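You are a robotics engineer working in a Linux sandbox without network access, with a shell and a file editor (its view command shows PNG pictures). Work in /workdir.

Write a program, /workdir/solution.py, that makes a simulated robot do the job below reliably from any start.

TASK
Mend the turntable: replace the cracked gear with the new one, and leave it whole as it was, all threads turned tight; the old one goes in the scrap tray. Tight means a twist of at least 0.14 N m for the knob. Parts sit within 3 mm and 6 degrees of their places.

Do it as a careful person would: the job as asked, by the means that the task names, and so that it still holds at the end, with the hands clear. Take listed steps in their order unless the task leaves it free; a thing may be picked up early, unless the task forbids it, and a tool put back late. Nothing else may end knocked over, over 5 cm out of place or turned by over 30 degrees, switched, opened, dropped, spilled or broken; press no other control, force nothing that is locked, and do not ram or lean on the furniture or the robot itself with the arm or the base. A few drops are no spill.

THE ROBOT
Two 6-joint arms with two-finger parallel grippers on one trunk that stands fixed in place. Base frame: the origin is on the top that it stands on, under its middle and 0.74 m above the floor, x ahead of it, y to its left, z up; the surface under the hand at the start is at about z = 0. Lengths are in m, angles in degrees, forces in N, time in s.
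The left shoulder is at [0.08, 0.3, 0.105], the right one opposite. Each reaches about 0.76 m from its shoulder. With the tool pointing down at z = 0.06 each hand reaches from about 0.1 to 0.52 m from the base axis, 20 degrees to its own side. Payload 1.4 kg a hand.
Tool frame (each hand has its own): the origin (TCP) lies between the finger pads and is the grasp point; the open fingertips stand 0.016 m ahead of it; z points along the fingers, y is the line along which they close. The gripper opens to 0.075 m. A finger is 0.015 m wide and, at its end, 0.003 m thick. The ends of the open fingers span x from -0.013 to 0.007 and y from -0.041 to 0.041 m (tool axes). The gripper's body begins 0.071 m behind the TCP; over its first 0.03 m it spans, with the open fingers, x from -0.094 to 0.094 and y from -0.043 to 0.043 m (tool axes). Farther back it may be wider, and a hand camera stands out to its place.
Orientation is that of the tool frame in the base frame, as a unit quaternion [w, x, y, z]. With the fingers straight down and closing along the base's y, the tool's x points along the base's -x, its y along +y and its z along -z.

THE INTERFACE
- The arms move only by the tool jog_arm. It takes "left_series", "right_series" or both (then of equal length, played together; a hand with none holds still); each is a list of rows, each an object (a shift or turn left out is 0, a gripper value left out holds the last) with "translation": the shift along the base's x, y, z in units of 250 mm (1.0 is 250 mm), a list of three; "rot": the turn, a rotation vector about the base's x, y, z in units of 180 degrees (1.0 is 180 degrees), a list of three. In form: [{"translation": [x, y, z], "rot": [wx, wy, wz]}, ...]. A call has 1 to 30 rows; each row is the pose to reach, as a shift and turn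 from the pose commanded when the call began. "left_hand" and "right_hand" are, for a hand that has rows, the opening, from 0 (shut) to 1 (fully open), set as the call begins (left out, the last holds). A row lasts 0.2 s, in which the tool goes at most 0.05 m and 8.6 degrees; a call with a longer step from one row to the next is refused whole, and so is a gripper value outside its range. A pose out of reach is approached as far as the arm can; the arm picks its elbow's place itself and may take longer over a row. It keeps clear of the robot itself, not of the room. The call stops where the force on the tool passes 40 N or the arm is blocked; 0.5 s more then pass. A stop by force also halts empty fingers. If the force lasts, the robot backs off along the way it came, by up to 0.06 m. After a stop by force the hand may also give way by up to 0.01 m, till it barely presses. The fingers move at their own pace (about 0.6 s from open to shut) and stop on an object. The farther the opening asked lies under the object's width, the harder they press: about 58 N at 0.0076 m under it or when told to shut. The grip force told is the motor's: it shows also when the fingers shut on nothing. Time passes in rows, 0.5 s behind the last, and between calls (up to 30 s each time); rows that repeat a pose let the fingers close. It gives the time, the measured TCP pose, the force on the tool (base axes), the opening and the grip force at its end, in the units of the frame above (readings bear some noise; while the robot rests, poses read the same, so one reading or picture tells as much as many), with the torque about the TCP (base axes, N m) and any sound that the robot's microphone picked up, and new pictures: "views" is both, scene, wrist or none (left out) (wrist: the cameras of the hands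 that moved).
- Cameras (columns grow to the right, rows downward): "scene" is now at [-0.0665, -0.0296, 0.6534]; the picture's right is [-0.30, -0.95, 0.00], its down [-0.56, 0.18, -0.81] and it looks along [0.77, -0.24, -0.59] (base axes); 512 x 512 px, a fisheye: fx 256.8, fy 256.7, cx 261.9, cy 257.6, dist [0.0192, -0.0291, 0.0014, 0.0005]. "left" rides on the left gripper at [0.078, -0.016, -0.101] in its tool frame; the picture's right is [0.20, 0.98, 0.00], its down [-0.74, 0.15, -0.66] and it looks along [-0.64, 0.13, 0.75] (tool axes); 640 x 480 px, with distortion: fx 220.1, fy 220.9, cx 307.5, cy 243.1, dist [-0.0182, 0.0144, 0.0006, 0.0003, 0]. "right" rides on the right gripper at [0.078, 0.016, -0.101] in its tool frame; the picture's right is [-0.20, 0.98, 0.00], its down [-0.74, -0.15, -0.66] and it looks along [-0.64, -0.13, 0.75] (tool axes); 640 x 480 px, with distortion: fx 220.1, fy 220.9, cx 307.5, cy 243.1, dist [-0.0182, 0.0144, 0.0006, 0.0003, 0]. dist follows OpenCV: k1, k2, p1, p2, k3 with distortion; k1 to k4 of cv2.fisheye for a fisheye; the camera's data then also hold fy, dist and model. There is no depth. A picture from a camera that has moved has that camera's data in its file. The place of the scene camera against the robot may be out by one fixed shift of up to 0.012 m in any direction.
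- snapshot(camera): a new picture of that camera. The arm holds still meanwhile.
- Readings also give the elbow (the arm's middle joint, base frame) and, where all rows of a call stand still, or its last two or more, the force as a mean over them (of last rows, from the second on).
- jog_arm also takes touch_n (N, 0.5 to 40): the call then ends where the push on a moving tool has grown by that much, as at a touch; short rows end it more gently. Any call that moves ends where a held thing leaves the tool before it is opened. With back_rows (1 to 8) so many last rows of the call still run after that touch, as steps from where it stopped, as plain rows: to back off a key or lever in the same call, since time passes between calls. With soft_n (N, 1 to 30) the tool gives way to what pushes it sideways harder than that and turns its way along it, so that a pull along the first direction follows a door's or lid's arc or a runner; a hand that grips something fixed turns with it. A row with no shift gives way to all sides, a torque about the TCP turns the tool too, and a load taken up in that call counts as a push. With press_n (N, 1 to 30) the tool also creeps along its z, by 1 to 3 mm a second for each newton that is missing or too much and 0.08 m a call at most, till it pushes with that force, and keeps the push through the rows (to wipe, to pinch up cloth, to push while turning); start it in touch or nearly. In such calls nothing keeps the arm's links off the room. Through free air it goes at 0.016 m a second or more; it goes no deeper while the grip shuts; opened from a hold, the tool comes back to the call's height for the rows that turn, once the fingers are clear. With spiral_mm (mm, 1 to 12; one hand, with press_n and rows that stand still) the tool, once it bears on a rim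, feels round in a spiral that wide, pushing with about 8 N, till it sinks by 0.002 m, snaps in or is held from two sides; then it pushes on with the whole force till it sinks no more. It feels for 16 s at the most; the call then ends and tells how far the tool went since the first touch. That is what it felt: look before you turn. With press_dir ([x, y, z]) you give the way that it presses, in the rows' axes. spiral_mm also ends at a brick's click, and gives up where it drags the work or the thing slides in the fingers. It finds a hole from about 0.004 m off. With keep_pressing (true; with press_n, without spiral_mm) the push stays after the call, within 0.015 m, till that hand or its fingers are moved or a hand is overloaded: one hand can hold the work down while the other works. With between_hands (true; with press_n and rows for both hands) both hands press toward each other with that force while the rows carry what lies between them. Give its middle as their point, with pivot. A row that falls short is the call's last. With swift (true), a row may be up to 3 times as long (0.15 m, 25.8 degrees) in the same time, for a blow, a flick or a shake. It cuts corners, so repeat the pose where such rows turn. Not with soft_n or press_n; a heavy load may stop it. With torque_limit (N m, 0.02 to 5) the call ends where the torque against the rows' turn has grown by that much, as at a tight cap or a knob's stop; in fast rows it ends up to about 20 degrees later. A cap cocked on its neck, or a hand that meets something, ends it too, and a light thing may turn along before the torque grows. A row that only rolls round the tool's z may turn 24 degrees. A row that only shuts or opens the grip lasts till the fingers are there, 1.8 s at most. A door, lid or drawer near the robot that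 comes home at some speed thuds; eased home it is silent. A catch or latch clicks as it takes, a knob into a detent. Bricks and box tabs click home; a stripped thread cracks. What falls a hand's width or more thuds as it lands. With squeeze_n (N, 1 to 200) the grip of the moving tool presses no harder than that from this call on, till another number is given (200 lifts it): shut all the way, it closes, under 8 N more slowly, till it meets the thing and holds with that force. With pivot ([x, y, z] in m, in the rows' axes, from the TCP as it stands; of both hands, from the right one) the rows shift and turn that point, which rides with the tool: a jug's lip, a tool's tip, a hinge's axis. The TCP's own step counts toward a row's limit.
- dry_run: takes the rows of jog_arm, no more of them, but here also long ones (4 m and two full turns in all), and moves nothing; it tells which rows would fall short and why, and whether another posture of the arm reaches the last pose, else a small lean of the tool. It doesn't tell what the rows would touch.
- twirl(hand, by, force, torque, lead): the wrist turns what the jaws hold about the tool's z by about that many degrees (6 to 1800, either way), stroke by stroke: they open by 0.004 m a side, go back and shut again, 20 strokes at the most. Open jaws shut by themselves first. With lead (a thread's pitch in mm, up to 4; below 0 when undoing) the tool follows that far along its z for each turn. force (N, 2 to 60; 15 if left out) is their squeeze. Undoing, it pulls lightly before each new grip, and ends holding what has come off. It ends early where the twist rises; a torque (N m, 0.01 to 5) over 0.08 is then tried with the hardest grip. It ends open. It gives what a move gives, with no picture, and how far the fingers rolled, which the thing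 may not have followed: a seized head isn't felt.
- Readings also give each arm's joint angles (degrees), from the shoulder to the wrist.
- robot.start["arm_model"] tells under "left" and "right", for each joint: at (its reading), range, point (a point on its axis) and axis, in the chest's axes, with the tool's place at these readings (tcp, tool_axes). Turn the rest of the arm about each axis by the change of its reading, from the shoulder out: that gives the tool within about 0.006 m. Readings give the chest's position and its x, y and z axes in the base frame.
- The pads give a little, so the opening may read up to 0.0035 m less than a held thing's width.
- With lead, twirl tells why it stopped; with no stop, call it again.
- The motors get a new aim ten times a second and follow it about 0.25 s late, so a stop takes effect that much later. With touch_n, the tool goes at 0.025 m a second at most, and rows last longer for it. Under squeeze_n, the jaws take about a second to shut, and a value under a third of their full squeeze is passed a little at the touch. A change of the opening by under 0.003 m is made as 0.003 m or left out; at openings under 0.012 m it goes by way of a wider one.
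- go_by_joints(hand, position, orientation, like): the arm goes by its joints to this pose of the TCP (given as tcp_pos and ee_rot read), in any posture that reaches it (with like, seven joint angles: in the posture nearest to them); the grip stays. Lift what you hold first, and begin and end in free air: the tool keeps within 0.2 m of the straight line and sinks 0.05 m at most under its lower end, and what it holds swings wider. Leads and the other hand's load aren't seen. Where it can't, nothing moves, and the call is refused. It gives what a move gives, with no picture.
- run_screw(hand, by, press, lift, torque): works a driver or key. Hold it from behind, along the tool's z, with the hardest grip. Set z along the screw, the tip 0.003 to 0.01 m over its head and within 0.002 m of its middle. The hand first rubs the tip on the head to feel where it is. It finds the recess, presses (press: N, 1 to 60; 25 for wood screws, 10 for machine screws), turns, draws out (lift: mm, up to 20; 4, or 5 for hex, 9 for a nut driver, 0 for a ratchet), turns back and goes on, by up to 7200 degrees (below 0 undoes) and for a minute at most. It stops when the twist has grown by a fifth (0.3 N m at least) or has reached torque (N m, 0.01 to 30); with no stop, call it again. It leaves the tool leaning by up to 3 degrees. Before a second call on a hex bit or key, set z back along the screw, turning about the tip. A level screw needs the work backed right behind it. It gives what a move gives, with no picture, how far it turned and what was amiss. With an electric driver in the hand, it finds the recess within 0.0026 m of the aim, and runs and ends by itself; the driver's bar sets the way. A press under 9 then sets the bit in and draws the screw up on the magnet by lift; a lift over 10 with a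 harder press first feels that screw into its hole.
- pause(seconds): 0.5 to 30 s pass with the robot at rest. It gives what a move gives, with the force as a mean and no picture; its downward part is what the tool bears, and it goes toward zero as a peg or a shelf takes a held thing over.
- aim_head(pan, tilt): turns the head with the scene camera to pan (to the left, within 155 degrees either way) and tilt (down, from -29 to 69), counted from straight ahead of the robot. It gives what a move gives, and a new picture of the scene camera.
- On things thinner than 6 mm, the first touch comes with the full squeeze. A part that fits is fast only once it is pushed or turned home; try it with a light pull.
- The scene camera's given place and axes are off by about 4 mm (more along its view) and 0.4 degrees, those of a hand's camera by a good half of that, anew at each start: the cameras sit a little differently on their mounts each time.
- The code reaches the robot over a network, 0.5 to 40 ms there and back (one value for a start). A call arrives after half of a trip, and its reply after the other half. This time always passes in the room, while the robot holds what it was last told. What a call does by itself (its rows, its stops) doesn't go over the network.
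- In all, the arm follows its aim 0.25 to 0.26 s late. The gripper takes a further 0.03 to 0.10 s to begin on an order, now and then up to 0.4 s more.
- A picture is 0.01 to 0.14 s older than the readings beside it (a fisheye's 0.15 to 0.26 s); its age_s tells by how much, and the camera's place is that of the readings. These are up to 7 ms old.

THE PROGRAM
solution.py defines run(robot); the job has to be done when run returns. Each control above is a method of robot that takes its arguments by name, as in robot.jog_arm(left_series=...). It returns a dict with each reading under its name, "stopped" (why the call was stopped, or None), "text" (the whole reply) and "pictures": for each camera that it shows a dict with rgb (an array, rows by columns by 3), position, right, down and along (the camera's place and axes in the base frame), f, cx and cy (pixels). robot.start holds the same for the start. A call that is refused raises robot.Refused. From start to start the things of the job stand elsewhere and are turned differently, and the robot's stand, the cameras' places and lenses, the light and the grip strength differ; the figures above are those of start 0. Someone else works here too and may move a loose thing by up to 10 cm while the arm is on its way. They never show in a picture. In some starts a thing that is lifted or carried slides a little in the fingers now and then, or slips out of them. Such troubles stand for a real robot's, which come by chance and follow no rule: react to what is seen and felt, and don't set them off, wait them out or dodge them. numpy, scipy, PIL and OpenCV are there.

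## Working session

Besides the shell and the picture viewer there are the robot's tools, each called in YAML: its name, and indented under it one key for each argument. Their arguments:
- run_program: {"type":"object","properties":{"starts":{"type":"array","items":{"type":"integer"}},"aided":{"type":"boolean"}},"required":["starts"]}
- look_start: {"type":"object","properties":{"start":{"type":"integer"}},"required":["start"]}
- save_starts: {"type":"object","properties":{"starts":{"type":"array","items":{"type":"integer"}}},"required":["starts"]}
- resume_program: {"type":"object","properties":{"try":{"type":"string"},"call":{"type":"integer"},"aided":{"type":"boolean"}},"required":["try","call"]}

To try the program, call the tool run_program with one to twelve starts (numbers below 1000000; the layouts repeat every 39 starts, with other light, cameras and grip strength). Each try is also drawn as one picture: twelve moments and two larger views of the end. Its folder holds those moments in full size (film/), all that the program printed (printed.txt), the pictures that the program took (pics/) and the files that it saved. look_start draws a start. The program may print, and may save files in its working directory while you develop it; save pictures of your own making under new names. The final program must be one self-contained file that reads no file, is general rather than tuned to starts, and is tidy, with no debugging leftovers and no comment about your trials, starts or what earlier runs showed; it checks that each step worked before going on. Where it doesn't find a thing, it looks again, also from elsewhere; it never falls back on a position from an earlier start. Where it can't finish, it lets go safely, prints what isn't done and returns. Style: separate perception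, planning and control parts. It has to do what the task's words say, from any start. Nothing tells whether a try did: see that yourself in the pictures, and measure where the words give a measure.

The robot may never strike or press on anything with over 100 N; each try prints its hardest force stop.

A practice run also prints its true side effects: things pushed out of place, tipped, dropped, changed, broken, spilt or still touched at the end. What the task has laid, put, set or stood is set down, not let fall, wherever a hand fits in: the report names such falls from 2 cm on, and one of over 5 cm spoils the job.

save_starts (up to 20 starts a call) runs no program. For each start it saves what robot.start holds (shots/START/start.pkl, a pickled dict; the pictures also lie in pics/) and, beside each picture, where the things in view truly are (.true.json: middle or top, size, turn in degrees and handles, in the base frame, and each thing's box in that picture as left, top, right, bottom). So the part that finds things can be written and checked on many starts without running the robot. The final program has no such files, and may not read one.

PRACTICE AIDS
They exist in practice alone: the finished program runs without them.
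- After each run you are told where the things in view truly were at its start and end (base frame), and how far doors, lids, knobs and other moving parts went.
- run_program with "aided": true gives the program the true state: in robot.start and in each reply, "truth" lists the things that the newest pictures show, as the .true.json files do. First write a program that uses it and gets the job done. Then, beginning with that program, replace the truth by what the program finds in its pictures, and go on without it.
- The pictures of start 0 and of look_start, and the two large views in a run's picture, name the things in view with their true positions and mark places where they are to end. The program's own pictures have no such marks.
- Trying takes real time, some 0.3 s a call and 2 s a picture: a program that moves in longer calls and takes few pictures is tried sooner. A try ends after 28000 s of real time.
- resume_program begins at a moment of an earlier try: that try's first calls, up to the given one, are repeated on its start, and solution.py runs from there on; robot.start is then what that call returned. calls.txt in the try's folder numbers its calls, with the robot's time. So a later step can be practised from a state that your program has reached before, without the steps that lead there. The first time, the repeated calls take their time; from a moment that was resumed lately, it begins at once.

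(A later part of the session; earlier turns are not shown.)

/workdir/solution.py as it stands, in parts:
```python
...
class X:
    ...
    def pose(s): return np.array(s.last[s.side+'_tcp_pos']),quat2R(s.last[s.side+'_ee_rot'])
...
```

```bash
mkdir -p /workdir/src; cd /workdir; cat > src/10_head.py <<'E'
"""Replace the cracked gear of the marker turntable."""
import cv2
import numpy as np
from scipy import ndimage
from scipy.optimize import least_squares
from scipy.spatial.transform import Rotation

KNOB_TOP = 0.109
PLATTER_TOP = 0.0725
MARKER_RING, MARKER_SIDE = 0.0484, 0.0237
MARKER_CODES = (
    "01110 10010 10010 11101 10010", "10010 10010 00001 00001 10010",
    "11101 10010 10010 10010 11101", "00001 10010 00001 11101 11101",
    "01110 11101 10010 01110 00001", "10010 11101 00001 10010 00001",
    "11101 11101 10010 00001 00001", "00001 01110 00001 01110 10010")
TIP = 0.016
E
cat > src/20_geom.py <<'E'


# ---------------------------------------------------------------- geometry

UP = np.array([0.0, 0.0, 1.0])
FINGERS_DOWN = np.diag([-1.0, 1.0, -1.0])


def turn(vector):
    """Rotation matrix of a rotation vector given in degrees."""
    return cv2.Rodrigues(np.radians(np.asarray(vector, float)))[0]


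def turn_vector(matrix):
    return np.degrees(Rotation.from_matrix(matrix).as_rotvec())


def wrap(angle, period=360.0):
    return (angle + period / 2) % period - period / 2


def direction(angle):
    """Level unit vectors at these headings."""
    a = np.radians(angle)
    return np.stack([np.cos(a), np.sin(a), 0 * a], -1)


def heading(vector):
    return float(np.degrees(np.arctan2(vector[1], vector[0])))


def at_height(point, z):
    return np.array([point[0], point[1], z], float)


class Pose:
    """A rigid frame: origin p and axes R."""

    def __init__(self, p=(0, 0, 0), R=None):
        self.p = np.array(p, float)
        self.R = np.eye(3) if R is None else np.array(R, float)

    def __matmul__(self, other):
        return Pose(self.p + self.R @ other.p, self.R @ other.R)

    def inverse(self):
        return Pose(-self.R.T @ self.p, self.R.T)

    def apply(self, points):
        return np.asarray(points, float) @ self.R.T + self.p

    def shifted(self, shift):
        return Pose(self.p + shift, self.R)

    def turned(self, vector):
        return Pose(self.p, turn(vector) @ self.R)

    def towards(self, other, share):
        return Pose(self.p + share * (other.p - self.p),
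                    turn(share * turn_vector(other.R @ self.R.T)) @ self.R)

    @property
    def yaw(self):
        return heading([self.R[0, 0] + self.R[1, 1], self.R[1, 0] - self.R[0, 1]])

    @property
    def tilt(self):
        return float(np.degrees(np.arccos(np.clip(self.R[2, 2], -1, 1))))


def level(point, yaw=0.0):
    return Pose(point, turn(UP * yaw))


def fingers_down(point, yaw, lean=0.0):
    """Tool pose with the camera looking along the heading yaw; lean tips the fingers that way."""
    return Pose(point, turn(UP * yaw) @ turn([0, -lean, 0]) @ FINGERS_DOWN)


def tool_yaw(tool):
    return Pose(R=tool.R @ FINGERS_DOWN).yaw
E
cat > src/30_camera.py <<'E'


# -------------------------------------------------------------- perception

class View:
    """A picture with its lens and the pose of its camera."""

    def __init__(self, picture):
        self.rgb = np.ascontiguousarray(picture["rgb"], np.uint8)
        self.grey = cv2.cvtColor(self.rgb, cv2.COLOR_RGB2GRAY).astype(np.float32)
        axes = np.array([picture["right"], picture["down"], picture["along"]], float).T
        self.told = Pose(picture["position"], Rotation.from_matrix(axes).as_matrix())
        self.pose = self.told
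        self.focal = np.array([picture["f"], picture.get("fy", picture["f"])], float)
        self.centre = np.array([picture["cx"], picture["cy"]], float)
        self.dist = np.array(picture["dist"], float)
        self.fisheye = picture.get("model") == "fisheye"

    def project(self, points):
        """Pixels of points in the base frame; what lies behind the lens falls outside the picture."""
        x, y, z = np.moveaxis((np.asarray(points, float) - self.pose.p) @ self.pose.R, -1, 0)
        k = self.dist
        if self.fisheye:
            r = np.maximum(np.hypot(x, y), 1e-12)
            t = np.minimum(np.arctan2(r, z), 1.5)
            gain = t * (1 + k[0] * t ** 2 + k[1] * t ** 4 + k[2] * t ** 6 + k[3] * t ** 8) / r
            u, v = x * gain, y * gain
        else:
            z = np.maximum(z, 0.3 * np.hypot(x, y) + 1e-9)
            x, y = x / z, y / z
            r2 = x * x + y * y
            gain = 1 + k[0] * r2 + k[1] * r2 ** 2 + k[4] * r2 ** 3
            u = x * gain + 2 * k[2] * x * y + k[3] * (r2 + 2 * x * x)
            v = y * gain + k[2] * (r2 + 2 * y * y) + 2 * k[3] * x * y
        return np.stack([u, v], -1) * self.focal + self.centre

    def rays(self, pixels):
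        lens = np.array([[self.focal[0], 0, self.centre[0]], [0, self.focal[1], self.centre[1]], [0, 0, 1]])
        undo = cv2.fisheye.undistortPoints if self.fisheye else cv2.undistortPoints
        flat = undo(np.asarray(pixels, float).reshape(-1, 1, 2), lens, self.dist).reshape(-1, 2)
        rays = np.c_[flat, np.ones(len(flat))] @ self.pose.R.T
        return rays / np.linalg.norm(rays, axis=1, keepdims=True)

    def on_level(self, pixels, z):
        rays = self.rays(pixels)
        return self.pose.p + rays * ((z - self.pose.p[2]) / rays[:, 2])[:, None]

    def sample(self, image, points):
        """Values of an image at the pixels of a two-dimensional array of points."""
        pixels = self.project(points).astype(np.float32)
        return cv2.remap(image, pixels[..., 0], pixels[..., 1], cv2.INTER_CUBIC)


def plane_grid(frame, half, step):
    """Points of a square grid in the x-y plane of a frame; rows follow x, columns y."""
    n = int(round(half / step))
    x, y = np.mgrid[-n:n + 1, -n:n + 1] * step
    return frame.apply(np.stack([x, y, 0 * x], -1))


def peak(scores):
    """Value of the highest score and its offset from the middle of the array, to a part of a cell."""
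    i, j = np.unravel_index(np.argmax(scores), scores.shape)
    if not (0 < i < scores.shape[0] - 1 and 0 < j < scores.shape[1] - 1):
        return -1.0, np.zeros(2)
    fine = [0.5 * (a - c) / (a - 2 * b + c - 1e-9) for a, b, c in (scores[i - 1:i + 2, j], scores[i, j - 1:j + 2])]
    return float(scores[i, j]), np.array([i, j]) + fine - (np.array(scores.shape) - 1) / 2
E
cat > src/32_platter.py <<'E'


MARKER_CENTRES = direction(45.0 * np.arange(8)) * MARKER_RING
MARKER_BITS = np.array([np.pad([[int(bit) for bit in row] for row in code.split()], 1) for code in MARKER_CODES], float)


def marker_template(index, step, blur):
    n = int((MARKER_SIDE / 2 + 0.002) / step)
    cell = np.floor((np.arange(-4 * n - 2, 4 * n + 3) * step / 4 / MARKER_SIDE + 0.5) * 7).astype(int)
    cell = np.clip(cell, -1, 7) + 1
    sharp = np.pad(MARKER_BITS[index], 1, constant_values=1)[cell][:, cell]
    return ndimage.gaussian_filter(sharp, 4 * blur / step)[2::4, 2::4].astype(np.float32)


def match_markers(view, platter, step, search, blur, least):
    """Indices and pixels of the markers that lie near where this platter pose puts them."""
    indices, pixels = [], []
    for index, centre in enumerate(MARKER_CENTRES):
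        template = marker_template(index, step, blur)
        grid = plane_grid(platter @ Pose(centre), (len(template) // 2) * step + search, step)
        score, offset = peak(cv2.matchTemplate(view.sample(view.grey, grid), template, cv2.TM_CCOEFF_NORMED))
        if score > least:
            indices.append(index)
            pixels.append(view.project(platter.apply(centre + np.r_[offset * step, 0])))
    return indices, np.array(pixels)


def fit_markers(view, platter, indices, pixels):
    def moved(x):
        return platter.shifted(x[:3] * 1e-3).turned(x[3:])

    def misfit(x):
        return np.r_[(view.project(moved(x).apply(MARKER_CENTRES[indices])) - pixels).ravel(), 0.005 * x[3:]]

    fit = least_squares(misfit, np.zeros(6), loss="soft_l1", f_scale=0.3)
    return moved(fit.x), np.abs(fit.fun[:-3]).max()


def track_platter(view, guess, search=0.03, markers=5):
    """Pose of the platter's marked face from a guess that is right within the search distance."""
    platter, error = guess, np.inf
    for step, reach, blur, least in ((0.001, search, 0.0012, 0.6), (0.0005, 0.005, 0.0007, 0.75),
                                     (0.0004, 0.002, 0.0006, 0.85), (0.0004, 0.002, 0.0006, 0.85)):
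        indices, pixels = match_markers(view, platter, step, reach, blur, least)
        if len(indices) < 4:
            return None
        platter, error = fit_markers(view, platter, indices, pixels)
    return platter if len(indices) >= markers and error < 0.5 else None
E
cat > src/50_arm.py <<'E'


# ------------------------------------------------------------ arm geometry

JOINTS = [0, 1, 3, 4, 5, 6]


class ArmModel:
    """Kinematics of one arm, with the errors of its joint readings and of its camera mount."""

    def __init__(self, start, side):
        model = start["arm_model"][side]
        chest = Pose(start["chest position"], np.array(start["chest axes"]).T)
        self.home = np.array(model["at"])[JOINTS]
        self.limits = np.array(model["range"])[JOINTS]
        self.points = chest.apply(np.array(model["point"])[JOINTS])
        axes = np.array(model["axis"])[JOINTS] @ chest.R.T
        self.axes = axes / np.linalg.norm(axes, axis=1, keepdims=True)
        self.home_tool = chest @ Pose(model["tcp"], Rotation.from_matrix(np.array(model["tool_axes"]).T).as_matrix())
        self.foot = at_height(self.points[0], 0)
        self.told_mount = self.home_tool.inverse() @ View(start["pictures"][side]).told
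        self.offsets = np.zeros(6)
        self.mount_error = Pose()

    @property
    def mount(self):
        return self.told_mount @ self.mount_error

    def links(self, joints):
        frames = [Pose()]
        for point, axis, angle in zip(self.points, self.axes, joints - self.home):
            R = turn(axis * angle)
            frames.append(frames[-1] @ Pose(point - R @ point, R))
        return frames

    def forward(self, joints):
        return self.links(joints)[-1] @ self.home_tool

    def error(self, joints):
        """The motion that takes a pose of the hand as it is read to where it truly is."""
        return self.links(joints + self.offsets)[-1] @ self.links(joints)[-1].inverse()

    def solve(self, tool):
        """Joint readings that truly bring the tool to a pose, and how far they stay inside their ranges."""
        azimuth = heading(tool.p - self.foot)
        joints = self.home.copy()
        joints[0] += (azimuth - heading(self.home_tool.p - self.foot)) * self.axes[0, 2]
        joints[1:4] = 10, 105, 65
        joints[5] += wrap(tool_yaw(tool) - azimuth) * self.axes[5, 2]
        for _ in range(25):
            frames = self.links(joints + self.offsets)
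            now = frames[-1] @ self.home_tool
            miss = np.r_[tool.p - now.p, np.radians(turn_vector(tool.R @ now.R.T))]
            if np.abs(miss).max() < 1e-5:
                return joints, np.minimum(joints - self.limits[:, 0], self.limits[:, 1] - joints).min()
            axes = np.array([frame.R @ axis for frame, axis in zip(frames, self.axes)])
            arms = now.p - np.array([frame.apply(point) for frame, point in zip(frames, self.points)])
            step = np.degrees(np.linalg.lstsq(np.c_[np.cross(axes, arms), axes].T, miss, rcond=1e-4)[0])
            joints += step * min(1.0, 25 / np.abs(step).max())
        return joints, -90.0

    def as_read(self, tool):
        """The pose that is read when the tool truly stands at this one."""
        joints, slack = self.solve(tool)
        return self.forward(joints) if slack > -90 else tool

    def calibrate(self, sightings, platter):
        """Fit the errors, and the place of the level platter, to its poses as the camera saw them."""
        def apply(x):
            self.offsets = x[:6]
            self.mount_error = Pose(x[6:9] * 1e-3, turn(x[9:12]))
            return level(platter.p + np.r_[x[12:14], 0] * 1e-3, platter.yaw + x[14])

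        def misfit(x):
            frame = apply(x)
            rows = [x[:12] / [0.7, 1, 1, 1.5, 3, 3, 3, 3, 3, 0.25, 0.25, 0.25]]
            for joints, told, seen in sightings:
                modelled, measured = self.error(joints) @ told @ self.mount_error, frame @ seen.inverse()
                rows += [(modelled.p - measured.p) / 0.0004, turn_vector(modelled.R @ measured.R.T) / 0.12]
            return np.concatenate(rows)

        return apply(least_squares(misfit, np.zeros(15), loss="soft_l1", f_scale=2.5).x)
E
cat > src/60_control.py <<'E'


# ----------------------------------------------------------------- control

class Hand:
    """Moves one hand by true poses and takes its pictures."""

    def __init__(self, robot, side):
        self.robot, self.side = robot, side
        self.model = ArmModel(robot.start, side)
        self.reply = robot.start
        self.aim = self.read

    @property
    def joints(self):
        return np.array(self.reply[self.side + "_joint angles"])[JOINTS]

    @property
    def read(self):
        w, x, y, z = self.reply[self.side + "_ee_rot"]
        return Pose(self.reply[self.side + "_tcp_pos"], Rotation.from_quat([x, y, z, w]).as_matrix())

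    @property
    def tool(self):
        return self.model.error(self.joints) @ self.read

    @property
    def width(self):
        return self.reply[self.side + "_width"]

    def jog(self, poses, opening=None, **options):
        """Play rows through these poses, given as the arm reads them."""
        rows = [{"translation": ((pose.p - self.aim.p) / 0.25).tolist(),
                 "rot": (turn_vector(pose.R @ self.aim.R.T) / 180).tolist()} for pose in poses]
        if opening is not None:
            options[self.side + "_hand"] = opening
        self.reply = self.robot.jog_arm(**{self.side + "_series": rows}, **options)
        self.aim = poses[-1]

    def move(self, goal, step=0.025, hold=1, **options):
        start, goal = self.aim, self.model.as_read(goal)
        count = int(max(1, np.ceil(np.linalg.norm(goal.p - start.p) / step),
                        np.ceil(np.linalg.norm(turn_vector(goal.R @ start.R.T)) / 7.5)))
        poses = [start.towards(goal, (i + 1) / count) for i in range(count)] + [goal] * hold
        for i in range(0, len(poses), 30):
            self.jog(poses[i:i + 30], **options)

    def look(self):
        view = View(self.robot.snapshot(camera=self.side)["pictures"][self.side])
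        view.pose = self.model.error(self.joints) @ view.told @ self.model.mount_error
        return view
E
cat > tools/dev.py <<'E'


# ======================= development harness
import pickle as _pickle, time as _time
np.set_printoptions(precision=4,suppress=True,linewidth=200)
_LOG=[]; _F=open('dev.txt','w')
def say(*a):
    print(*a,file=_F,flush=True)
def fmt(T): return '[%.1f %.1f %.1f | %.1f %.1f %.1f]'%(*(T.p*1e3),*Rotation.from_matrix(T.R@(FINGERS_DOWN if T.R[2,2]<0 else np.eye(3))).as_euler('ZYX',degrees=True))
_BORING=('time','left_','right_','chest','head pan','left joints allow','right joints allow')
class Tap:
    def __init__(s,robot): s._r=robot; s.start=robot.start; s.Refused=robot.Refused; s.n=0; s.side='right'; _LOG.append(('start',{},robot.start)); s.truth=robot.start.get('truth')
    def __getattr__(s,name):
        f=getattr(s._r,name)
        def g(**kw):
            r=f(**kw); s.n+=1; _LOG.append((name,kw,r)); s.truth=r.get('truth',s.truth)
            for sd in('left','right'):
                if sd+'_series' in kw or kw.get('hand')==sd: s.side=sd
            sd=s.side
            if sd+'_tcp_pos' in r:
                w,x,y,z=r[sd+'_ee_rot']
                extra=[l for l in r['text'].split('\n') if not l.startswith(_BORING) and not l.startswith('truth')]
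                say('  #%d %s t=%.1f'%(s.n,name,r['time']),{k:(len(v) if 'series' in k else (round(v,3) if isinstance(v,float) else v)) for k,v in kw.items()},fmt(Pose(r[sd+'_tcp_pos'],Rotation.from_quat([x,y,z,w]).as_matrix())),'F',r[sd+'_contact_force'],'Mz',r[sd+'_moment'][2],'w %.1f'%(r[sd+'_width']*1e3),r[sd+'_gripper_force'],r['stopped'] or '',*extra)
            else: say('  #%d %s'%(s.n,name),r['text'][:300] if name!='snapshot' else kw)
            return r
        return g
    def thing(s,name):
        for t in s.truth or []:
            if t['name']==name and 'centre' in t: return t
def _save():
    _pickle.dump(_LOG,open('log.pkl','wb'))
E
cat > tools/x3.py <<'E'
def rr(hand,tag): say(tag,'true',fmt(hand.tool),'aim-read',fmt(Pose(hand.aim.p-hand.read.p,hand.aim.R@hand.read.R.T)))
def calib(robot):
    T=robot.thing('marker platter'); P=np.array(T['centre']); side='left' if P[1]>0.1 else 'right'
    h=Hand(robot,side); az=heading(P-h.model.foot)
    platter=level(at_height(P,PLATTER_TOP),T['yaw']+90)
    h.move(fingers_down(h.model.foot+direction(0)*0.28+UP*0.16,0))
    S=[]
    for dr,z,yaw,lean in [(0,.16,0,0),(0,.15,70,0),(0.02,.2,0,15),(0,.15,-70,0),(0.0,.135,0,0)]:
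        h.move(fingers_down(at_height(platter.p+direction(az)*dr,z),az+yaw,lean),hold=2)
        v=h.look(); p=track_platter(v,platter)
        if p is None: say('none'); continue
        S.append((h.joints,v.told,v.pose.inverse()@p)); platter=h.model.calibrate(S,platter)
        say('cal',h.model.offsets.round(2),h.model.mount_error.p*1e3,fmt(platter))
    return h,platter,az
def seen(h,platter,tag):
    v=h.look(); p=track_platter(v,platter,0.01,4)
    if p is None: say(tag,'no platter'); return
    say(tag,'platter seen',fmt(p),'tool by model',fmt(h.tool),'tool by eye',fmt(platter@p.inverse()@h.tool))
    return p
def settle(h,goal,n=4):
    g=h.model.as_read(goal)
    for i in range(n):
        d=g.p-h.read.p; r=turn_vector(g.R@h.read.R.T)
        say('  settle',d*1e3,r.round(2))
        if np.linalg.norm(d)<0.0004 and np.linalg.norm(r)<0.3: break
        h.jog([h.aim.shifted(d).turned(r)]*2)
def main(robot):
    h,platter,az=calib(robot)
    g=fingers_down(at_height(platter.p,0.135),az)
    h.move(g,opening=0.0,hold=3); settle(h,g); seen(h,platter,'above')
    h.move(fingers_down(at_height(platter.p,0.115),az),step=0.002,touch_n=5,hold=0); rr(h,'touch'); seen(h,platter,'touch')
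    h.jog([h.aim]*2); rr(h,'zero')
    h.jog([h.aim.shifted(UP*0.015)]*2); rr(h,'up15'); h.aim=h.read
    h.move(g,opening=0.7,hold=3); rr(h,'open')
    g=fingers_down(at_height(platter.p,0.111),az)
    h.move(g,step=0.01); settle(h,g); seen(h,platter,'around')
    h.jog([h.aim]*3,opening=0.0); rr(h,'shut'); seen(h,platter,'shut')
    for i in range(4):
        h.reply=robot.twirl(hand=h.side,by=-720,force=30,lead=-1.0); rr(h,'twirl'); seen(h,platter,'twirl')
        if h.width<0.031: break
def run(robot):
    try: main(Tap(robot))
    finally: _save()
E
cat > tools/mk.sh <<'E'
#!/bin/bash
cd /workdir; cat src/*.py tools/dev.py "$@" > solution.py; python3 -m py_compile solution.py
E
chmod +x tools/mk.sh; tools/mk.sh tools/x3.py
```

```text
(no output)
```

run_program:
  starts: [0]
  aided: true

```text
start 0: the program ran to its end; ended at 72 s after 30 calls; force stops 0; side effects: turn knob is still touched; picture: runs/005_start0/film.png
truly, at the start (base frame, m): new gear middle [0.26, -0.348, 0.01], turned -39.0 degrees; marker platter middle [0.277, -0.1, 0.077], turned -90.0 degrees; knob middle [0.277, -0.1, 0.098], turned -90.0 degrees; scrap tray top [0.406, -0.295, 0.004], turned -112.0 degrees; scrap tray middle [0.406, -0.295, 0.014], turned -112.0 degrees; rubber pad middle [0.367, -0.535, 0.012], turned -75.0 degrees; leaflet middle [0.517, 0.008, 0.133], turned -95.0 degrees; toothed rack middle [0.282, -0.576, 0.017], turned -85.0 degrees; pinion middle [0.217, -0.54, 0.009], turned 0.0 degrees; gripper finger middle [0.377, -0.615, 0.043], turned -100.0 degrees; servo middle [0.215, -0.62, 0.025], turned -78.0 degrees
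truly, at the end (base frame, m): new gear middle [0.26, -0.348, 0.01], turned -39.0 degrees; marker platter middle [0.277, -0.1, 0.077], turned -90.0 degrees; knob middle [0.277, -0.1, 0.098], turned 3.0 degrees; scrap tray top [0.406, -0.295, 0.004], turned -112.0 degrees; scrap tray middle [0.406, -0.295, 0.014], turned -112.0 degrees; leaflet middle [0.517, 0.008, 0.133], turned -95.0 degrees
```

```bash
cd /workdir; cat runs/005_start0/dev.txt | cut -c1-420
```

```text
  #1 jog_arm t=1.4 {'right_series': 4} [341.8 -298.9 158.9 | 0.1 -0.3 0.3] F [4.9, -1.0, 2.6] Mz 0.02 w 75.0 0.2 
  #2 jog_arm t=4.1 {'right_series': 11} [277.0 -98.4 160.8 | 42.3 -0.3 0.5] F [-5.6, -3.9, -4.0] Mz -0.04 w 75.0 0.1 
  #3 snapshot {'camera': 'right'}
cal [ 0.   -0.07 -0.12 -0.64  2.04  0.03] [ 0.0076 -0.2282  0.2491] [287.8 -105.4 72.5 | 3.9 0.0 0.0]
  #4 jog_arm t=7.2 {'right_series': 12} [282.1 -105.8 148.1 | 111.9 -0.7 2.0] F [3.8, 2.5, 2.0] Mz -0.04 w 75.0 0.0 
  #5 snapshot {'camera': 'right'}
cal [-0.   -0.32  0.13 -0.51  2.37  4.47] [ 4.5639 -1.2863 -0.4182] [281.2 -100.8 72.5 | -0.4 0.0 0.0]
  #6 jog_arm t=10.2 {'right_series': 11} [291.5 -87.1 197.5 | 47.9 -14.1 1.5] F [-1.2, -0.8, -3.6] Mz 0.05 w 75.0 0.1 
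  #7 snapshot {'camera': 'right'}
cal [-0.   -0.    0.02 -0.66  2.28  4.98] [ 4.4025 -0.5208 -1.5157] [282.2 -99.8 72.5 | -1.1 0.0 0.0]
  #8 jog_arm t=13.4 {'right_series': 12} [277.0 -99.4 150.5 | -21.8 1.6 0.6] F [5.5, 4.4, 1.9] Mz 0.05 w 75.0 0.1 
  #9 snapshot {'camera': 'right'}
cal [-0.   -0.35  0.33 -0.6   2.34  5.01] [ 4.0463 -0.671  -0.9808] [281.7 -101.1 72.5 | -1.2 0.0 0.0]
  #10 jog_arm t=16.7 {'right_series': 12} [279.2 -100.3 136.4 | 46.8 0.4 2.0] F [1.3, 0.3, 1.7] Mz -0.02 w 75.0 0.0 
  #11 snapshot {'camera': 'right'}
cal [ 0.   -0.49  0.41 -0.54  2.35  5.07] [ 3.7841 -0.8225 -0.6283] [281.1 -101.4 72.5 | -1.2 0.0 0.0]
  #12 jog_arm t=18.3 {'right_series': 4, 'right_hand': 0.0} [278.4 -100.2 134.8 | 47.6 0.6 2.1] F [2.5, 0.9, 2.1] Mz 0.02 w 0.0 42.6 
  settle [ 0.578   0.8167 -0.3252] [0.32 0.08 0.16]
  #13 jog_arm t=19.2 {'right_series': 2} [279.0 -100.2 134.8 | 47.3 0.6 2.4] F [-1.6, -2.3, -0.6] Mz -0.03 w 0.0 42.5 
  settle [-0.022   0.8167 -0.3252] [ 0.16 -0.12  0.42]
  #14 jog_arm t=20.2 {'right_series': 2} [278.8 -99.3 134.3 | 47.7 0.4 2.3] F [1.5, 1.2, 1.9] Mz -0.04 w 0.0 42.4 
  settle [ 0.178  -0.0833  0.1748] [0.06 0.1  0.06]
  #15 snapshot {'camera': 'right'}
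above platter seen [280.1 -100.5 72.4 | -1.0 0.1 0.0] tool by model [280.9 -101.4 134.8 | 42.6 -0.0 -0.1] tool by eye [281.8 -102.2 134.9 | 42.4 -0.0 -0.2]
  #16 jog_arm t=22.3 {'right_series': 10, 'touch_n': 5} [278.9 -99.4 125.6 | 47.7 0.4 2.3] F [-3.4, -3.3, -2.3] Mz -0.01 w 0.0 42.9 stopped in row 7 (right hand): the force on the tool changed by as much as was asked; the commanded pose now lies on the row's line, as far along as the tool got stopped in row 7 (right hand): the force on the tool changed by as much as was asked; the commanded pose now lies on the row's
touch true [281.0 -101.4 126.1 | 42.6 -0.0 -0.1] aim-read [0.1 -0.0 -11.1 | 0.0 0.1 0.1]
  #17 snapshot {'camera': 'right'}
touch platter seen [279.6 -100.7 72.8 | -1.0 0.1 -0.0] tool by model [281.0 -101.4 126.1 | 42.6 -0.0 -0.1] tool by eye [282.4 -102.2 125.9 | 42.5 -0.1 -0.1]
  #18 jog_arm t=23.4 {'right_series': 2} [279.5 -98.7 125.7 | 47.7 0.2 2.4] F [-4.5, -4.1, -3.2] Mz 0.01 w 0.0 42.5 
zero true [281.6 -100.7 126.2 | 42.6 -0.2 -0.0] aim-read [-0.5 -0.7 -11.2 | 0.0 0.2 -0.1]
  #19 jog_arm t=24.3 {'right_series': 2} [280.5 -98.7 139.0 | 47.5 -0.1 2.2] F [2.2, 3.1, 0.5] Mz -0.06 w 0.0 43.2 
up15 true [282.6 -100.7 139.5 | 42.5 -0.5 -0.1] aim-read [-1.5 -0.7 -9.5 | 0.2 0.5 -0.2]
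  #20 jog_arm t=25.6 {'right_series': 4, 'right_hand': 0.7} [278.3 -99.1 136.8 | 47.8 0.4 2.3] F [0.0, -1.3, 0.8] Mz -0.02 w 52.1 0.1 
open true [280.4 -101.2 137.3 | 42.7 -0.0 -0.1] aim-read [0.7 -0.3 -2.3 | -0.1 0.1 0.1]
  #21 jog_arm t=27.0 {'right_series': 4} [277.0 -100.5 114.3 | 47.8 0.9 2.4] F [0.5, 1.6, 1.6] Mz -0.04 w 52.1 0.0 
  settle [ 1.9522  1.0934 -3.8228] [ 0.39 -0.38 -0.1 ]
  #22 jog_arm t=28.0 {'right_series': 2} [279.7 -99.3 110.6 | 47.6 0.6 2.3] F [0.6, 0.6, 1.7] Mz -0.06 w 52.1 0.1 
  settle [-0.7478 -0.1066 -0.1228] [ 0.26 -0.07  0.16]
  #23 jog_arm t=29.0 {'right_series': 2} [279.3 -99.2 109.0 | 47.8 0.5 2.3] F [2.6, 2.3, 1.7] Mz -0.04 w 52.1 0.0 
  settle [-0.3478 -0.2066  1.4772] [ 0.1  -0.01 -0.09]
  #24 jog_arm t=29.9 {'right_series': 2} [278.6 -100.1 109.5 | 47.7 0.2 2.4] F [4.9, 4.1, 1.8] Mz 0.02 w 52.1 0.1 
  settle [0.3522 0.6934 0.9772] [-0.09  0.15  0.02]
  #25 jog_arm t=30.8 {'right_series': 2} [279.4 -99.2 110.4 | 47.9 -0.0 2.6] F [-3.4, -1.9, -2.2] Mz -0.03 w 52.1 0.1 
  #26 snapshot {'camera': 'right'}
around platter seen [280.7 -101.5 72.7 | -1.3 0.2 0.0] tool by model [281.5 -101.2 110.9 | 42.8 -0.4 0.3] tool by eye [281.8 -101.1 110.7 | 43.0 -0.5 0.1]
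  #27 jog_arm t=32.3 {'right_series': 3, 'right_hand': 0.0} [280.5 -98.5 110.4 | 47.9 0.2 2.6] F [-5.1, -5.2, 0.2] Mz -0.01 w 28.1 58.3 
shut true [282.6 -100.6 110.9 | 42.8 -0.1 0.2] aim-read [-0.3 0.6 -1.4 | -0.2 -0.3 0.4]
  #28 snapshot {'camera': 'right'}
shut platter seen [280.4 -101.3 72.6 | -1.2 0.2 0.0] tool by model [282.6 -100.6 110.9 | 42.8 -0.1 0.2] tool by eye [283.1 -100.6 110.8 | 42.9 -0.3 0.1]
  #29 twirl t=72.0 {'hand': 'right', 'by': -720, 'force': 30, 'lead': -1.0} [275.7 -93.1 109.2 | 167.1 -2.9 -0.5] F [1.2, 0.8, 0.8] Mz -0.02 w 28.3 28.1 the arm has no room for the strokes fingers rolled: -94.0 strokes: 6 stopped: the arm has no room for the strokes
twirl true [280.1 -101.0 111.3 | 162.1 -0.6 0.1] aim-read [4.5 -4.8 -0.2 | -119.3 -1.9 -3.6]
  #30 snapshot {'camera': 'right'}
twirl platter seen [281.1 -100.8 72.6 | -0.9 -0.0 -0.1] tool by model [280.1 -101.0 111.3 | 162.1 -0.6 0.1] tool by eye [280.1 -101.7 111.2 | 161.8 -0.6 -0.0]
```

```bash
cd /workdir; python3 - <<'E'
import re
s=open('tools/dev.py').read()
s=s.replace("""    def __init__(s,robot): s._r=robot; s.start=robot.start; s.Refused=robot.Refused; s.n=0; s.side='right'; _LOG.append(('start',{},robot.start)); s.truth=robot.start.get('truth')
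""","""    def __init__(s,robot):
        s._r=robot; s.start=robot.start; s.Refused=robot.Refused; s.n=0; s.side='right'; s.old=[]
        if robot.start.get('time',1)>0:
            t,n=open('/workdir/resume.txt').read().split()
            s.old=_pickle.load(open('/workdir/runs/%s/log.pkl'%t,'rb'))[:int(n)+1]; s.start=s.old[0][2]
        _LOG.append(('start',{},s.start)); s.truth=s.start.get('truth')
""")
s=s.replace("""            r=f(**kw); s.n+=1; _LOG""","""            global _QUIET
            _QUIET=s.n+1<len(s.old)-1
            if s.n+1<len(s.old):
                assert s.old[s.n+1][0]==name,(s.n,name,s.old[s.n+1][0]); r=s.old[s.n+1][2]
            else: r=f(**kw)
            s.n+=1; _LOG""")
s=s.replace("""def say(*a):
    print(*a,file=_F,flush=True)""","""_QUIET=False
def say(*a):
    if not _QUIET: print(*a,file=_F,flush=True)""")
s=s.replace("""extra=[l for l in r['text'].split('\\n') if not l.startswith(_BORING) and not l.startswith('truth')]""","""extra=[l.replace('the force on the tool changed by as much as was asked','TOUCH').replace("the commanded pose now lies on the row's line, as far along as the tool got",'aim on line').replace(' (%s hand)'%sd,'') for l in r['text'].split('\\n') if not l.startswith(_BORING) and not l.startswith('truth')]""")
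s=s.replace("r['stopped'] or '',*extra","*extra")
s=s.replace("""{k:(len(v) if 'series' in k else (round(v,3) if isinstance(v,float) else v)) for k,v in kw.items()}""","""' '.join('%s=%s'%(k.replace(sd+'_',''),len(v) if 'series' in k else (round(v,3) if isinstance(v,float) else v)) for k,v in kw.items())""")
s=s.replace("""else: say('  #%d %s'%(s.n,name),r['text'][:300] if name!='snapshot' else kw)""","""elif name!='snapshot': say('  #%d %s'%(s.n,name),r['text'][:300])""")
open('tools/dev.py','w').write(s)
s=open('tools/x3.py').read()
s=s[:s.index("    h.jog([h.aim]*3,opening=0.0); rr(h,'shut')")]+'''    z=0.111
    def arc(y0,y1,z0,z1,**kw):
        n=int(np.ceil(abs(y1-y0)/7.5))
        h.jog([h.model.as_read(fingers_down(at_height(platter.p,z0+(z1-z0)*(i+1)/n),az+y0+(y1-y0)*(i+1)/n)) for i in range(n)],**kw)
    arc(0,-90,z,z)
    for i in range(8):
        h.jog([h.aim]*3,opening=0.0); rr(h,'shut')
        arc(-90,0,z,z+0.0003); rr(h,'half')
        arc(0,90,z+0.0003,z+0.0006); rr(h,'turned')
        z0=h.tool.p[2]
        h.jog([h.aim.shifted(UP*0.002),h.aim.shifted(UP*0.004),h.aim.shifted(UP*0.004)]); rr(h,'pull'); seen(h,platter,'pull'); say(robot.thing('knob'))
        if h.tool.p[2]-z0>0.0025: break
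        h.jog([h.aim.shifted(-UP*0.004)]*2)
        h.jog([h.aim]*2,opening=0.6)
        z=robot.thing('knob')['centre'][2]+0.013
        arc(90,-90,z,z)
    h.move(h.tool.shifted(UP*0.02),step=0.005); seen(h,platter,'lifted'); say(robot.thing('knob'))
'''+s[s.index("def run("):]
open('tools/x3.py','w').write(s)
E
tools/mk.sh tools/x3.py; echo 005_start0 26 > resume.txt
```

```text
(no output)
```

resume_program:
  try: "005_start0"
  call: 26
  aided: true

```text
start 0: the program ran to its end; ended at 165 s after 67 calls; force stops 0; side effects: none; picture: runs/006_start0/film.png
truly, at the start (base frame, m): new gear middle [0.26, -0.348, 0.01], turned -39.0 degrees; marker platter middle [0.277, -0.1, 0.077], turned -90.0 degrees; knob middle [0.277, -0.1, 0.098], turned -90.0 degrees; scrap tray top [0.406, -0.295, 0.004], turned -112.0 degrees; scrap tray middle [0.406, -0.295, 0.014], turned -112.0 degrees; rubber pad middle [0.367, -0.535, 0.012], turned -75.0 degrees; leaflet middle [0.517, 0.008, 0.133], turned -95.0 degrees; toothed rack middle [0.282, -0.576, 0.017], turned -85.0 degrees; pinion middle [0.217, -0.54, 0.009], turned 0.0 degrees; gripper finger middle [0.377, -0.615, 0.043], turned -100.0 degrees; servo middle [0.215, -0.62, 0.025], turned -78.0 degrees
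truly, at the end (base frame, m): new gear middle [0.26, -0.348, 0.01], turned -39.0 degrees; marker platter middle [0.277, -0.1, 0.077], turned -90.0 degrees; knob middle [0.277, -0.1, 0.102], turned -102.0 degrees; scrap tray top [0.406, -0.295, 0.004], turned -112.0 degrees; leaflet middle [0.517, 0.008, 0.133], turned -95.0 degrees; scrap tray middle [0.406, -0.295, 0.014], turned -112.0 degrees
```

```bash
cd /workdir; cat $(ls -d runs/* | tail -1)/dev.txt | grep -v -e '^shut' -e '^half'| cut -c1-260
```

```text
around platter seen [280.7 -101.5 72.7 | -1.3 0.2 0.0] tool by model [281.5 -101.2 110.9 | 42.8 -0.4 0.3] tool by eye [281.8 -101.1 110.7 | 43.0 -0.5 0.1]
  #27 jog_arm t=35.3 series=12 [271.0 -100.0 112.9 | -40.1 2.7 -0.4] F [3.6, 4.2, 1.7] Mz 0.03 w 52.1 0.1
  #28 jog_arm t=36.6 series=3 hand=0.0 [273.9 -98.6 112.3 | -41.6 2.7 0.2] F [0.4, -0.7, 0.2] Mz 0.07 w 28.1 57.4
  #29 jog_arm t=39.5 series=12 [277.2 -99.8 111.8 | 46.3 0.9 2.6] F [-3.0, -3.0, -0.4] Mz -0.09 w 28.1 56.9
  #30 jog_arm t=42.5 series=12 [278.5 -95.3 110.6 | 135.7 -1.5 1.1] F [2.9, 1.9, 0.2] Mz -0.03 w 28.1 57.8
turned true [281.2 -102.0 112.9 | 130.6 0.8 0.2] aim-read [-0.2 0.7 -1.2 | 2.0 0.3 0.8]
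  #31 jog_arm t=43.6 series=3 [278.6 -95.7 110.9 | 136.7 -1.5 1.3] F [1.3, -1.8, -7.7] Mz -0.05 w 28.1 57.8
pull true [281.4 -102.5 113.3 | 131.6 0.9 0.5] aim-read [-0.3 1.1 2.5 | 1.0 0.2 1.0]
pull platter seen [280.0 -101.2 73.8 | -0.9 0.1 -0.1] tool by model [281.4 -102.5 113.3 | 131.6 0.9 0.5] tool by eye [282.3 -102.7 112.0 | 131.3 0.9 0.3]
{'name': 'knob', 'centre': [0.277, -0.1, 0.099], 'size': [0.03, 0.03, 0.021], 'yaw': 88.0, 'tilt': 0, 'foot_top_z': [0.088, 0.109]}
  #33 jog_arm t=44.7 series=2 [278.5 -95.2 110.4 | 136.9 -1.5 1.2] F [4.5, 2.0, 0.3] Mz -0.08 w 28.1 57.4
  #34 jog_arm t=45.8 series=2 hand=0.6 [278.0 -95.4 110.7 | 137.4 -1.8 1.1] F [4.2, 3.8, 1.2] Mz -0.02 w 45.1 0.2
  #35 jog_arm t=51.2 series=24 [270.4 -100.5 114.2 | -40.1 2.6 -0.3] F [3.4, 3.3, 0.6] Mz 0.0 w 45.1 0.1
  #36 jog_arm t=52.8 series=3 hand=0.0 [273.5 -98.0 114.1 | -41.7 2.7 0.2] F [-1.9, -1.2, -0.4] Mz -0.03 w 28.1 57.6
  #37 jog_arm t=55.7 series=12 [277.1 -100.1 113.3 | 46.4 1.2 2.6] F [-5.6, -5.8, -0.1] Mz -0.07 w 28.1 57.8
  #38 jog_arm t=58.6 series=12 [279.2 -95.8 111.8 | 136.3 -1.4 0.9] F [3.9, 3.3, 4.4] Mz -0.08 w 28.1 57.5
turned true [281.9 -102.5 114.2 | 131.3 0.9 0.0] aim-read [-0.9 1.2 -1.4 | 1.4 0.6 0.8]
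  #39 jog_arm t=59.8 series=3 [278.9 -95.9 112.4 | 137.3 -1.4 1.2] F [-2.5, -5.4, -7.0] Mz -0.05 w 28.1 58.2
pull true [281.7 -102.7 114.8 | 132.2 0.9 0.3] aim-read [-0.6 1.3 2.0 | 0.4 0.4 0.9]
pull platter seen [280.0 -101.1 73.4 | -0.9 0.1 -0.0] tool by model [281.7 -102.7 114.8 | 132.2 0.9 0.3] tool by eye [282.7 -103.1 113.9 | 132.0 1.0 0.2]
{'name': 'knob', 'centre': [0.277, -0.1, 0.099], 'size': [0.03, 0.03, 0.021], 'yaw': -93.0, 'tilt': 0, 'foot_top_z': [0.089, 0.11]}
  #41 jog_arm t=60.9 series=2 [279.2 -95.9 111.6 | 137.3 -1.4 1.1] F [3.7, 4.7, 2.5] Mz -0.03 w 28.1 58.0
  #42 jog_arm t=62.0 series=2 hand=0.6 [279.0 -95.5 111.6 | 137.4 -1.5 0.9] F [-2.0, -4.2, -2.5] Mz -0.06 w 45.1 0.0
  #43 jog_arm t=67.5 series=24 [271.2 -100.5 113.8 | -41.1 2.5 -0.3] F [0.7, 0.7, 0.2] Mz 0.08 w 45.1 0.1
  #44 jog_arm t=68.8 series=3 hand=0.0 [273.5 -97.9 114.2 | -41.8 2.4 0.3] F [0.5, 0.2, -0.3] Mz 0.04 w 28.1 58.0
  #45 jog_arm t=71.8 series=12 [277.3 -100.0 113.0 | 46.3 1.0 2.8] F [-3.0, -2.6, -0.6] Mz -0.04 w 28.1 58.1
  #46 jog_arm t=74.7 series=12 [279.1 -95.5 111.9 | 135.9 -1.5 1.2] F [3.0, 1.7, 0.8] Mz -0.06 w 28.1 57.9
turned true [281.8 -102.2 114.3 | 130.9 0.9 0.3] aim-read [-0.8 0.9 -1.5 | 1.7 0.3 0.9]
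  #47 jog_arm t=75.9 series=3 [278.9 -95.9 112.4 | 136.9 -1.6 1.2] F [-1.5, -3.1, -9.5] Mz -0.05 w 28.1 58.6
pull true [281.6 -102.7 114.8 | 131.9 0.8 0.4] aim-read [-0.6 1.3 2.0 | 0.8 0.2 0.9]
pull platter seen [279.9 -101.1 73.5 | -0.8 0.1 -0.1] tool by model [281.6 -102.7 114.8 | 131.9 0.8 0.4] tool by eye [282.7 -103.0 113.7 | 131.6 0.8 0.3]
{'name': 'knob', 'centre': [0.277, -0.1, 0.1], 'size': [0.03, 0.03, 0.021], 'yaw': 85.0, 'tilt': 0, 'foot_top_z': [0.089, 0.11]}
  #49 jog_arm t=76.9 series=2 [279.0 -95.7 111.9 | 137.2 -1.6 1.2] F [3.6, 3.9, 0.6] Mz -0.1 w 28.1 57.7
  #50 jog_arm t=78.1 series=2 hand=0.6 [278.7 -95.7 111.7 | 137.3 -1.8 1.2] F [3.9, 4.1, 1.8] Mz -0.07 w 45.1 0.0
  #51 jog_arm t=83.4 series=24 [271.9 -100.0 116.0 | -40.2 2.6 -0.3] F [2.8, 4.3, 1.8] Mz 0.04 w 45.1 0.1
  #52 jog_arm t=84.8 series=3 hand=0.0 [274.2 -98.6 115.6 | -41.8 2.5 0.3] F [5.2, 5.5, 1.6] Mz 0.06 w 28.1 57.8
  #53 jog_arm t=87.7 series=12 [277.3 -99.7 114.6 | 46.4 1.0 2.4] F [-5.2, -5.7, -0.1] Mz -0.11 w 28.1 58.4
  #54 jog_arm t=90.7 series=12 [278.5 -95.7 113.4 | 136.2 -1.5 0.9] F [3.6, 3.1, 1.4] Mz -0.04 w 28.1 57.6
turned true [281.2 -102.4 115.7 | 131.1 0.8 -0.0] aim-read [-0.2 1.1 -2.0 | 1.5 0.5 0.6]
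  #55 jog_arm t=91.8 series=3 [278.4 -95.6 113.9 | 137.0 -1.5 1.1] F [-3.7, -8.3, -10.0] Mz -0.07 w 28.1 58.0
pull true [281.1 -102.3 116.2 | 132.0 0.8 0.3] aim-read [-0.1 1.0 1.5 | 0.7 0.3 0.8]
pull platter seen [279.9 -101.1 73.5 | -0.8 0.1 -0.1] tool by model [281.1 -102.3 116.2 | 132.0 0.8 0.3] tool by eye [282.2 -102.8 115.2 | 131.6 0.8 0.1]
{'name': 'knob', 'centre': [0.277, -0.1, 0.1], 'size': [0.03, 0.03, 0.021], 'yaw': -96.0, 'tilt': 0, 'foot_top_z': [0.09, 0.111]}
  #57 jog_arm t=92.9 series=2 [278.6 -95.4 113.4 | 137.1 -1.5 0.9] F [3.5, 1.2, 0.3] Mz -0.06 w 28.1 58.4
  #58 jog_arm t=94.0 series=2 hand=0.6 [278.6 -94.5 113.4 | 137.7 -1.5 1.1] F [-1.4, -2.0, -2.3] Mz -0.06 w 45.1 0.1
  #59 jog_arm t=99.4 series=24 [271.7 -100.4 115.7 | -40.2 2.6 -0.2] F [3.6, 3.0, 1.1] Mz 0.02 w 45.1 0.2
  #60 jog_arm t=100.7 series=3 hand=0.0 [274.0 -98.9 115.1 | -41.7 2.6 0.4] F [-2.0, 0.3, -0.3] Mz 0.03 w 27.9 57.6
  #61 jog_arm t=103.7 series=12 [277.5 -99.8 114.2 | 46.2 0.7 2.4] F [-3.5, -4.2, 0.0] Mz -0.04 w 27.9 58.6
  #62 jog_arm t=106.6 series=12 [278.8 -95.5 113.0 | 135.6 -1.7 1.1] F [4.2, 3.2, 0.2] Mz -0.07 w 27.9 58.2
turned true [281.5 -102.2 115.3 | 130.5 0.6 0.2] aim-read [-0.5 0.9 -1.6 | 2.1 0.2 0.7]
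  #63 jog_arm t=107.8 series=3 [278.6 -95.5 113.5 | 137.2 -1.7 1.0] F [-2.6, -6.7, -13.8] Mz -0.09 w 27.9 58.5
pull true [281.4 -102.3 115.8 | 132.1 0.7 0.2] aim-read [-0.3 0.9 1.9 | 0.5 0.3 0.6]
pull platter seen [279.9 -101.1 73.5 | -0.8 0.2 -0.1] tool by model [281.4 -102.3 115.8 | 132.1 0.7 0.2] tool by eye [282.4 -102.7 114.8 | 131.8 0.7 0.0]
{'name': 'knob', 'centre': [0.277, -0.1, 0.101], 'size': [0.03, 0.03, 0.021], 'yaw': 83.0, 'tilt': 0, 'foot_top_z': [0.09, 0.111]}
  #65 jog_arm t=108.8 series=2 [279.1 -95.5 113.0 | 137.2 -1.7 1.0] F [2.4, 2.8, 0.3] Mz -0.12 w 27.9 57.9
  #66 jog_arm t=110.0 series=2 hand=0.6 [278.0 -94.1 113.2 | 137.7 -1.7 1.1] F [0.4, 0.4, -1.3] Mz -0.02 w 45.1 0.1
  #67 jog_arm t=115.4 series=24 [271.5 -100.9 116.3 | -40.2 2.6 -0.2] F [4.0, 3.3, 1.8] Mz 0.04 w 45.1 0.1
  #68 jog_arm t=116.7 series=3 hand=0.0 [273.9 -98.5 116.2 | -41.6 2.5 0.2] F [0.6, -0.4, 0.9] Mz 0.01 w 27.9 58.0
  #69 jog_arm t=119.7 series=12 [277.3 -99.9 115.5 | 46.4 1.0 2.4] F [-3.6, -3.4, 0.7] Mz -0.09 w 27.9 57.5
  #70 jog_arm t=122.6 series=12 [278.7 -95.4 113.9 | 135.7 -1.5 1.0] F [4.2, 2.2, 1.7] Mz -0.08 w 27.9 57.8
turned true [281.4 -102.1 116.3 | 130.6 0.8 0.1] aim-read [-0.4 0.8 -1.5 | 2.0 0.4 0.8]
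  #71 jog_arm t=123.7 series=3 [278.6 -95.5 114.4 | 136.7 -1.4 1.1] F [-1.7, -3.9, -5.8] Mz -0.08 w 27.9 57.4
pull true [281.4 -102.3 116.8 | 131.6 0.9 0.2] aim-read [-0.3 0.9 2.0 | 1.0 0.4 0.9]
pull platter seen [280.0 -101.3 73.4 | -0.8 0.2 -0.1] tool by model [281.4 -102.3 116.8 | 131.6 0.9 0.2] tool by eye [282.3 -102.5 115.8 | 131.3 0.9 0.0]
{'name': 'knob', 'centre': [0.277, -0.1, 0.101], 'size': [0.03, 0.03, 0.021], 'yaw': -99.0, 'tilt': 0, 'foot_top_z': [0.091, 0.112]}
  #73 jog_arm t=124.8 series=2 [278.7 -95.3 113.8 | 137.1 -1.4 1.1] F [4.0, 3.2, 3.3] Mz -0.06 w 27.9 57.8
  #74 jog_arm t=126.0 series=2 hand=0.6 [278.6 -94.7 114.2 | 137.7 -1.4 1.2] F [-1.1, -2.3, -1.0] Mz -0.01 w 44.9 0.0
  #75 jog_arm t=131.3 series=24 [271.7 -99.5 116.7 | -40.2 2.7 -0.4] F [4.5, 3.3, 0.5] Mz 0.05 w 44.9 0.2
  #76 jog_arm t=132.7 series=3 hand=0.0 [273.4 -98.1 117.0 | -41.8 2.7 0.2] F [5.2, 5.2, 2.1] Mz 0.13 w 28.1 58.1
  #77 jog_arm t=135.6 series=12 [276.7 -100.0 115.6 | 46.6 1.1 2.4] F [-3.4, -5.4, -0.2] Mz -0.07 w 28.1 58.2
  #78 jog_arm t=138.6 series=12 [279.3 -96.1 114.3 | 135.6 -1.5 1.0] F [0.3, 1.9, 0.6] Mz -0.06 w 28.1 58.0
turned true [282.0 -102.8 116.7 | 130.5 0.9 0.1] aim-read [-1.0 1.5 -1.9 | 2.1 0.4 0.8]
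  #79 jog_arm t=139.7 series=3 [279.2 -96.1 114.7 | 136.7 -1.5 1.2] F [-3.4, -3.9, -4.5] Mz -0.12 w 28.1 58.5
pull true [282.0 -102.9 117.1 | 131.6 0.8 0.4] aim-read [-0.9 1.5 1.7 | 1.0 0.3 0.9]
pull platter seen [280.2 -101.2 73.2 | -0.8 0.2 -0.1] tool by model [282.0 -102.9 117.1 | 131.6 0.8 0.4] tool by eye [282.7 -103.2 116.4 | 131.3 0.9 0.2]
{'name': 'knob', 'centre': [0.277, -0.1, 0.102], 'size': [0.03, 0.03, 0.021], 'yaw': 79.0, 'tilt': 0, 'foot_top_z': [0.091, 0.112]}
  #81 jog_arm t=140.8 series=2 [279.1 -95.7 114.2 | 136.9 -1.4 1.2] F [3.8, 1.8, 2.8] Mz -0.07 w 28.1 58.6
  #82 jog_arm t=141.9 series=2 hand=0.6 [278.3 -95.7 113.8 | 137.5 -1.6 1.2] F [3.6, 3.8, 1.8] Mz -0.04 w 45.1 0.0
  #83 jog_arm t=147.3 series=24 [271.7 -99.6 117.0 | -40.4 2.6 -0.3] F [4.3, 4.3, 2.3] Mz 0.05 w 45.1 0.0
  #84 jog_arm t=148.6 series=3 hand=0.0 [273.6 -98.3 117.0 | -41.7 2.7 -0.0] F [1.2, 3.1, 0.1] Mz 0.05 w 28.1 57.9
  #85 jog_arm t=151.6 series=12 [276.9 -100.2 116.0 | 46.1 1.2 2.4] F [-6.7, -4.1, -0.1] Mz -0.09 w 28.1 57.8
  #86 jog_arm t=154.5 series=12 [279.0 -96.2 114.7 | 135.8 -1.3 0.9] F [3.7, 1.3, 1.0] Mz -0.09 w 28.1 58.0
turned true [281.7 -102.9 117.1 | 130.7 1.0 -0.0] aim-read [-0.7 1.6 -1.3 | 1.9 0.7 0.9]
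  #87 jog_arm t=155.7 series=3 [278.9 -96.2 115.2 | 137.0 -1.2 1.0] F [-1.8, -6.8, -8.7] Mz -0.09 w 28.1 58.1
pull true [281.6 -103.0 117.6 | 132.0 1.1 0.1] aim-read [-0.6 1.6 2.2 | 0.7 0.6 0.9]
pull platter seen [279.8 -101.0 73.7 | -0.8 0.2 -0.1] tool by model [281.6 -103.0 117.6 | 132.0 1.1 0.1] tool by eye [282.7 -103.5 116.4 | 131.6 1.2 -0.1]
{'name': 'knob', 'centre': [0.277, -0.1, 0.102], 'size': [0.03, 0.03, 0.021], 'yaw': -102.0, 'tilt': 0, 'foot_top_z': [0.092, 0.113]}
  #89 jog_arm t=156.7 series=2 [279.4 -96.1 114.9 | 137.3 -1.2 1.0] F [3.4, 2.5, 0.3] Mz -0.08 w 28.1 57.7
  #90 jog_arm t=157.9 series=2 hand=0.6 [277.7 -95.7 114.6 | 137.5 -1.3 1.0] F [4.2, 3.3, 1.2] Mz -0.04 w 45.1 0.1
  #91 jog_arm t=163.2 series=24 [271.8 -101.4 117.5 | -40.4 2.6 -0.3] F [4.2, 2.9, 1.1] Mz 0.02 w 45.1 0.0
  #92 jog_arm t=165.0 series=6 [272.3 -101.0 137.3 | -40.7 2.5 0.2] F [-1.0, -0.1, -2.1] Mz -0.04 w 45.1 0.0
lifted platter seen [280.5 -101.5 72.3 | -1.2 0.1 0.0] tool by model [279.0 -103.6 135.9 | -45.8 0.1 0.1] tool by eye [279.4 -103.5 136.1 | -45.8 -0.0 0.2]
{'name': 'knob', 'centre': [0.277, -0.1, 0.102], 'size': [0.03, 0.03, 0.021], 'yaw': -102.0, 'tilt': 0, 'foot_top_z': [0.092, 0.113]}
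```

```bash
cd /workdir; python3 - <<'E'
s=open('tools/x3.py').read()
s=s.replace("""    h.move(h.tool.shifted(UP*0.02),step=0.005); seen(h,platter,'lifted'); say(robot.thing('knob'))
""","""    def sarc(y0,y1,z0,z1,da=20,**kw):
        n=int(np.ceil(abs(y1-y0)/da))
        P=[h.model.as_read(fingers_down(at_height(platter.p,z0+(z1-z0)*(i+1)/n),az+y0+(y1-y0)*(i+1)/n)) for i in range(n)]
        h.jog(P+P[-1:],swift=True,**kw)
    z=0.113
    sarc(-90,-91,z,z)
    for i in range(16):
        h.jog([h.aim],opening=0.0)
        sarc(-90,90,z,z+0.0005); 
        z0=h.tool.p[2]
        h.jog([h.aim.shifted(UP*0.005)]*2); dz=h.tool.p[2]-z0; h.look(); k=robot.thing('knob'); say('>',i,'dz %.1f'%(dz*1e3),k['centre'],k['yaw'],k['tilt'],fmt(h.tool))
        if dz>0.003: break
        h.jog([h.aim.shifted(-UP*0.005)],opening=0.6)
        z+=0.0005
        sarc(90,-90,z,z)
    h.move(h.tool.shifted(UP*0.02),step=0.005); seen(h,platter,'> lifted'); say('>',robot.thing('knob'))
    h.move(fingers_down(at_height(platter.p-direction(az)*0.05,0.135),az)); h.look()
    h.move(fingers_down(at_height(platter.p+direction(az+90)*0.04,0.135),az)); h.look()
""")
open('tools/x3.py','w').write(s)
E
tools/mk.sh tools/x3.py; echo 006_start0 91 > resume.txt; tail -3 runs/006_start0/calls.txt; head -3 runs/006_start0/calls.txt
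```

```text
91 163.2 s jog_arm
92 165.0 s jog_arm
93 165.0 s snapshot
1 1.4 s jog_arm
2 4.1 s jog_arm
3 4.1 s snapshot
```

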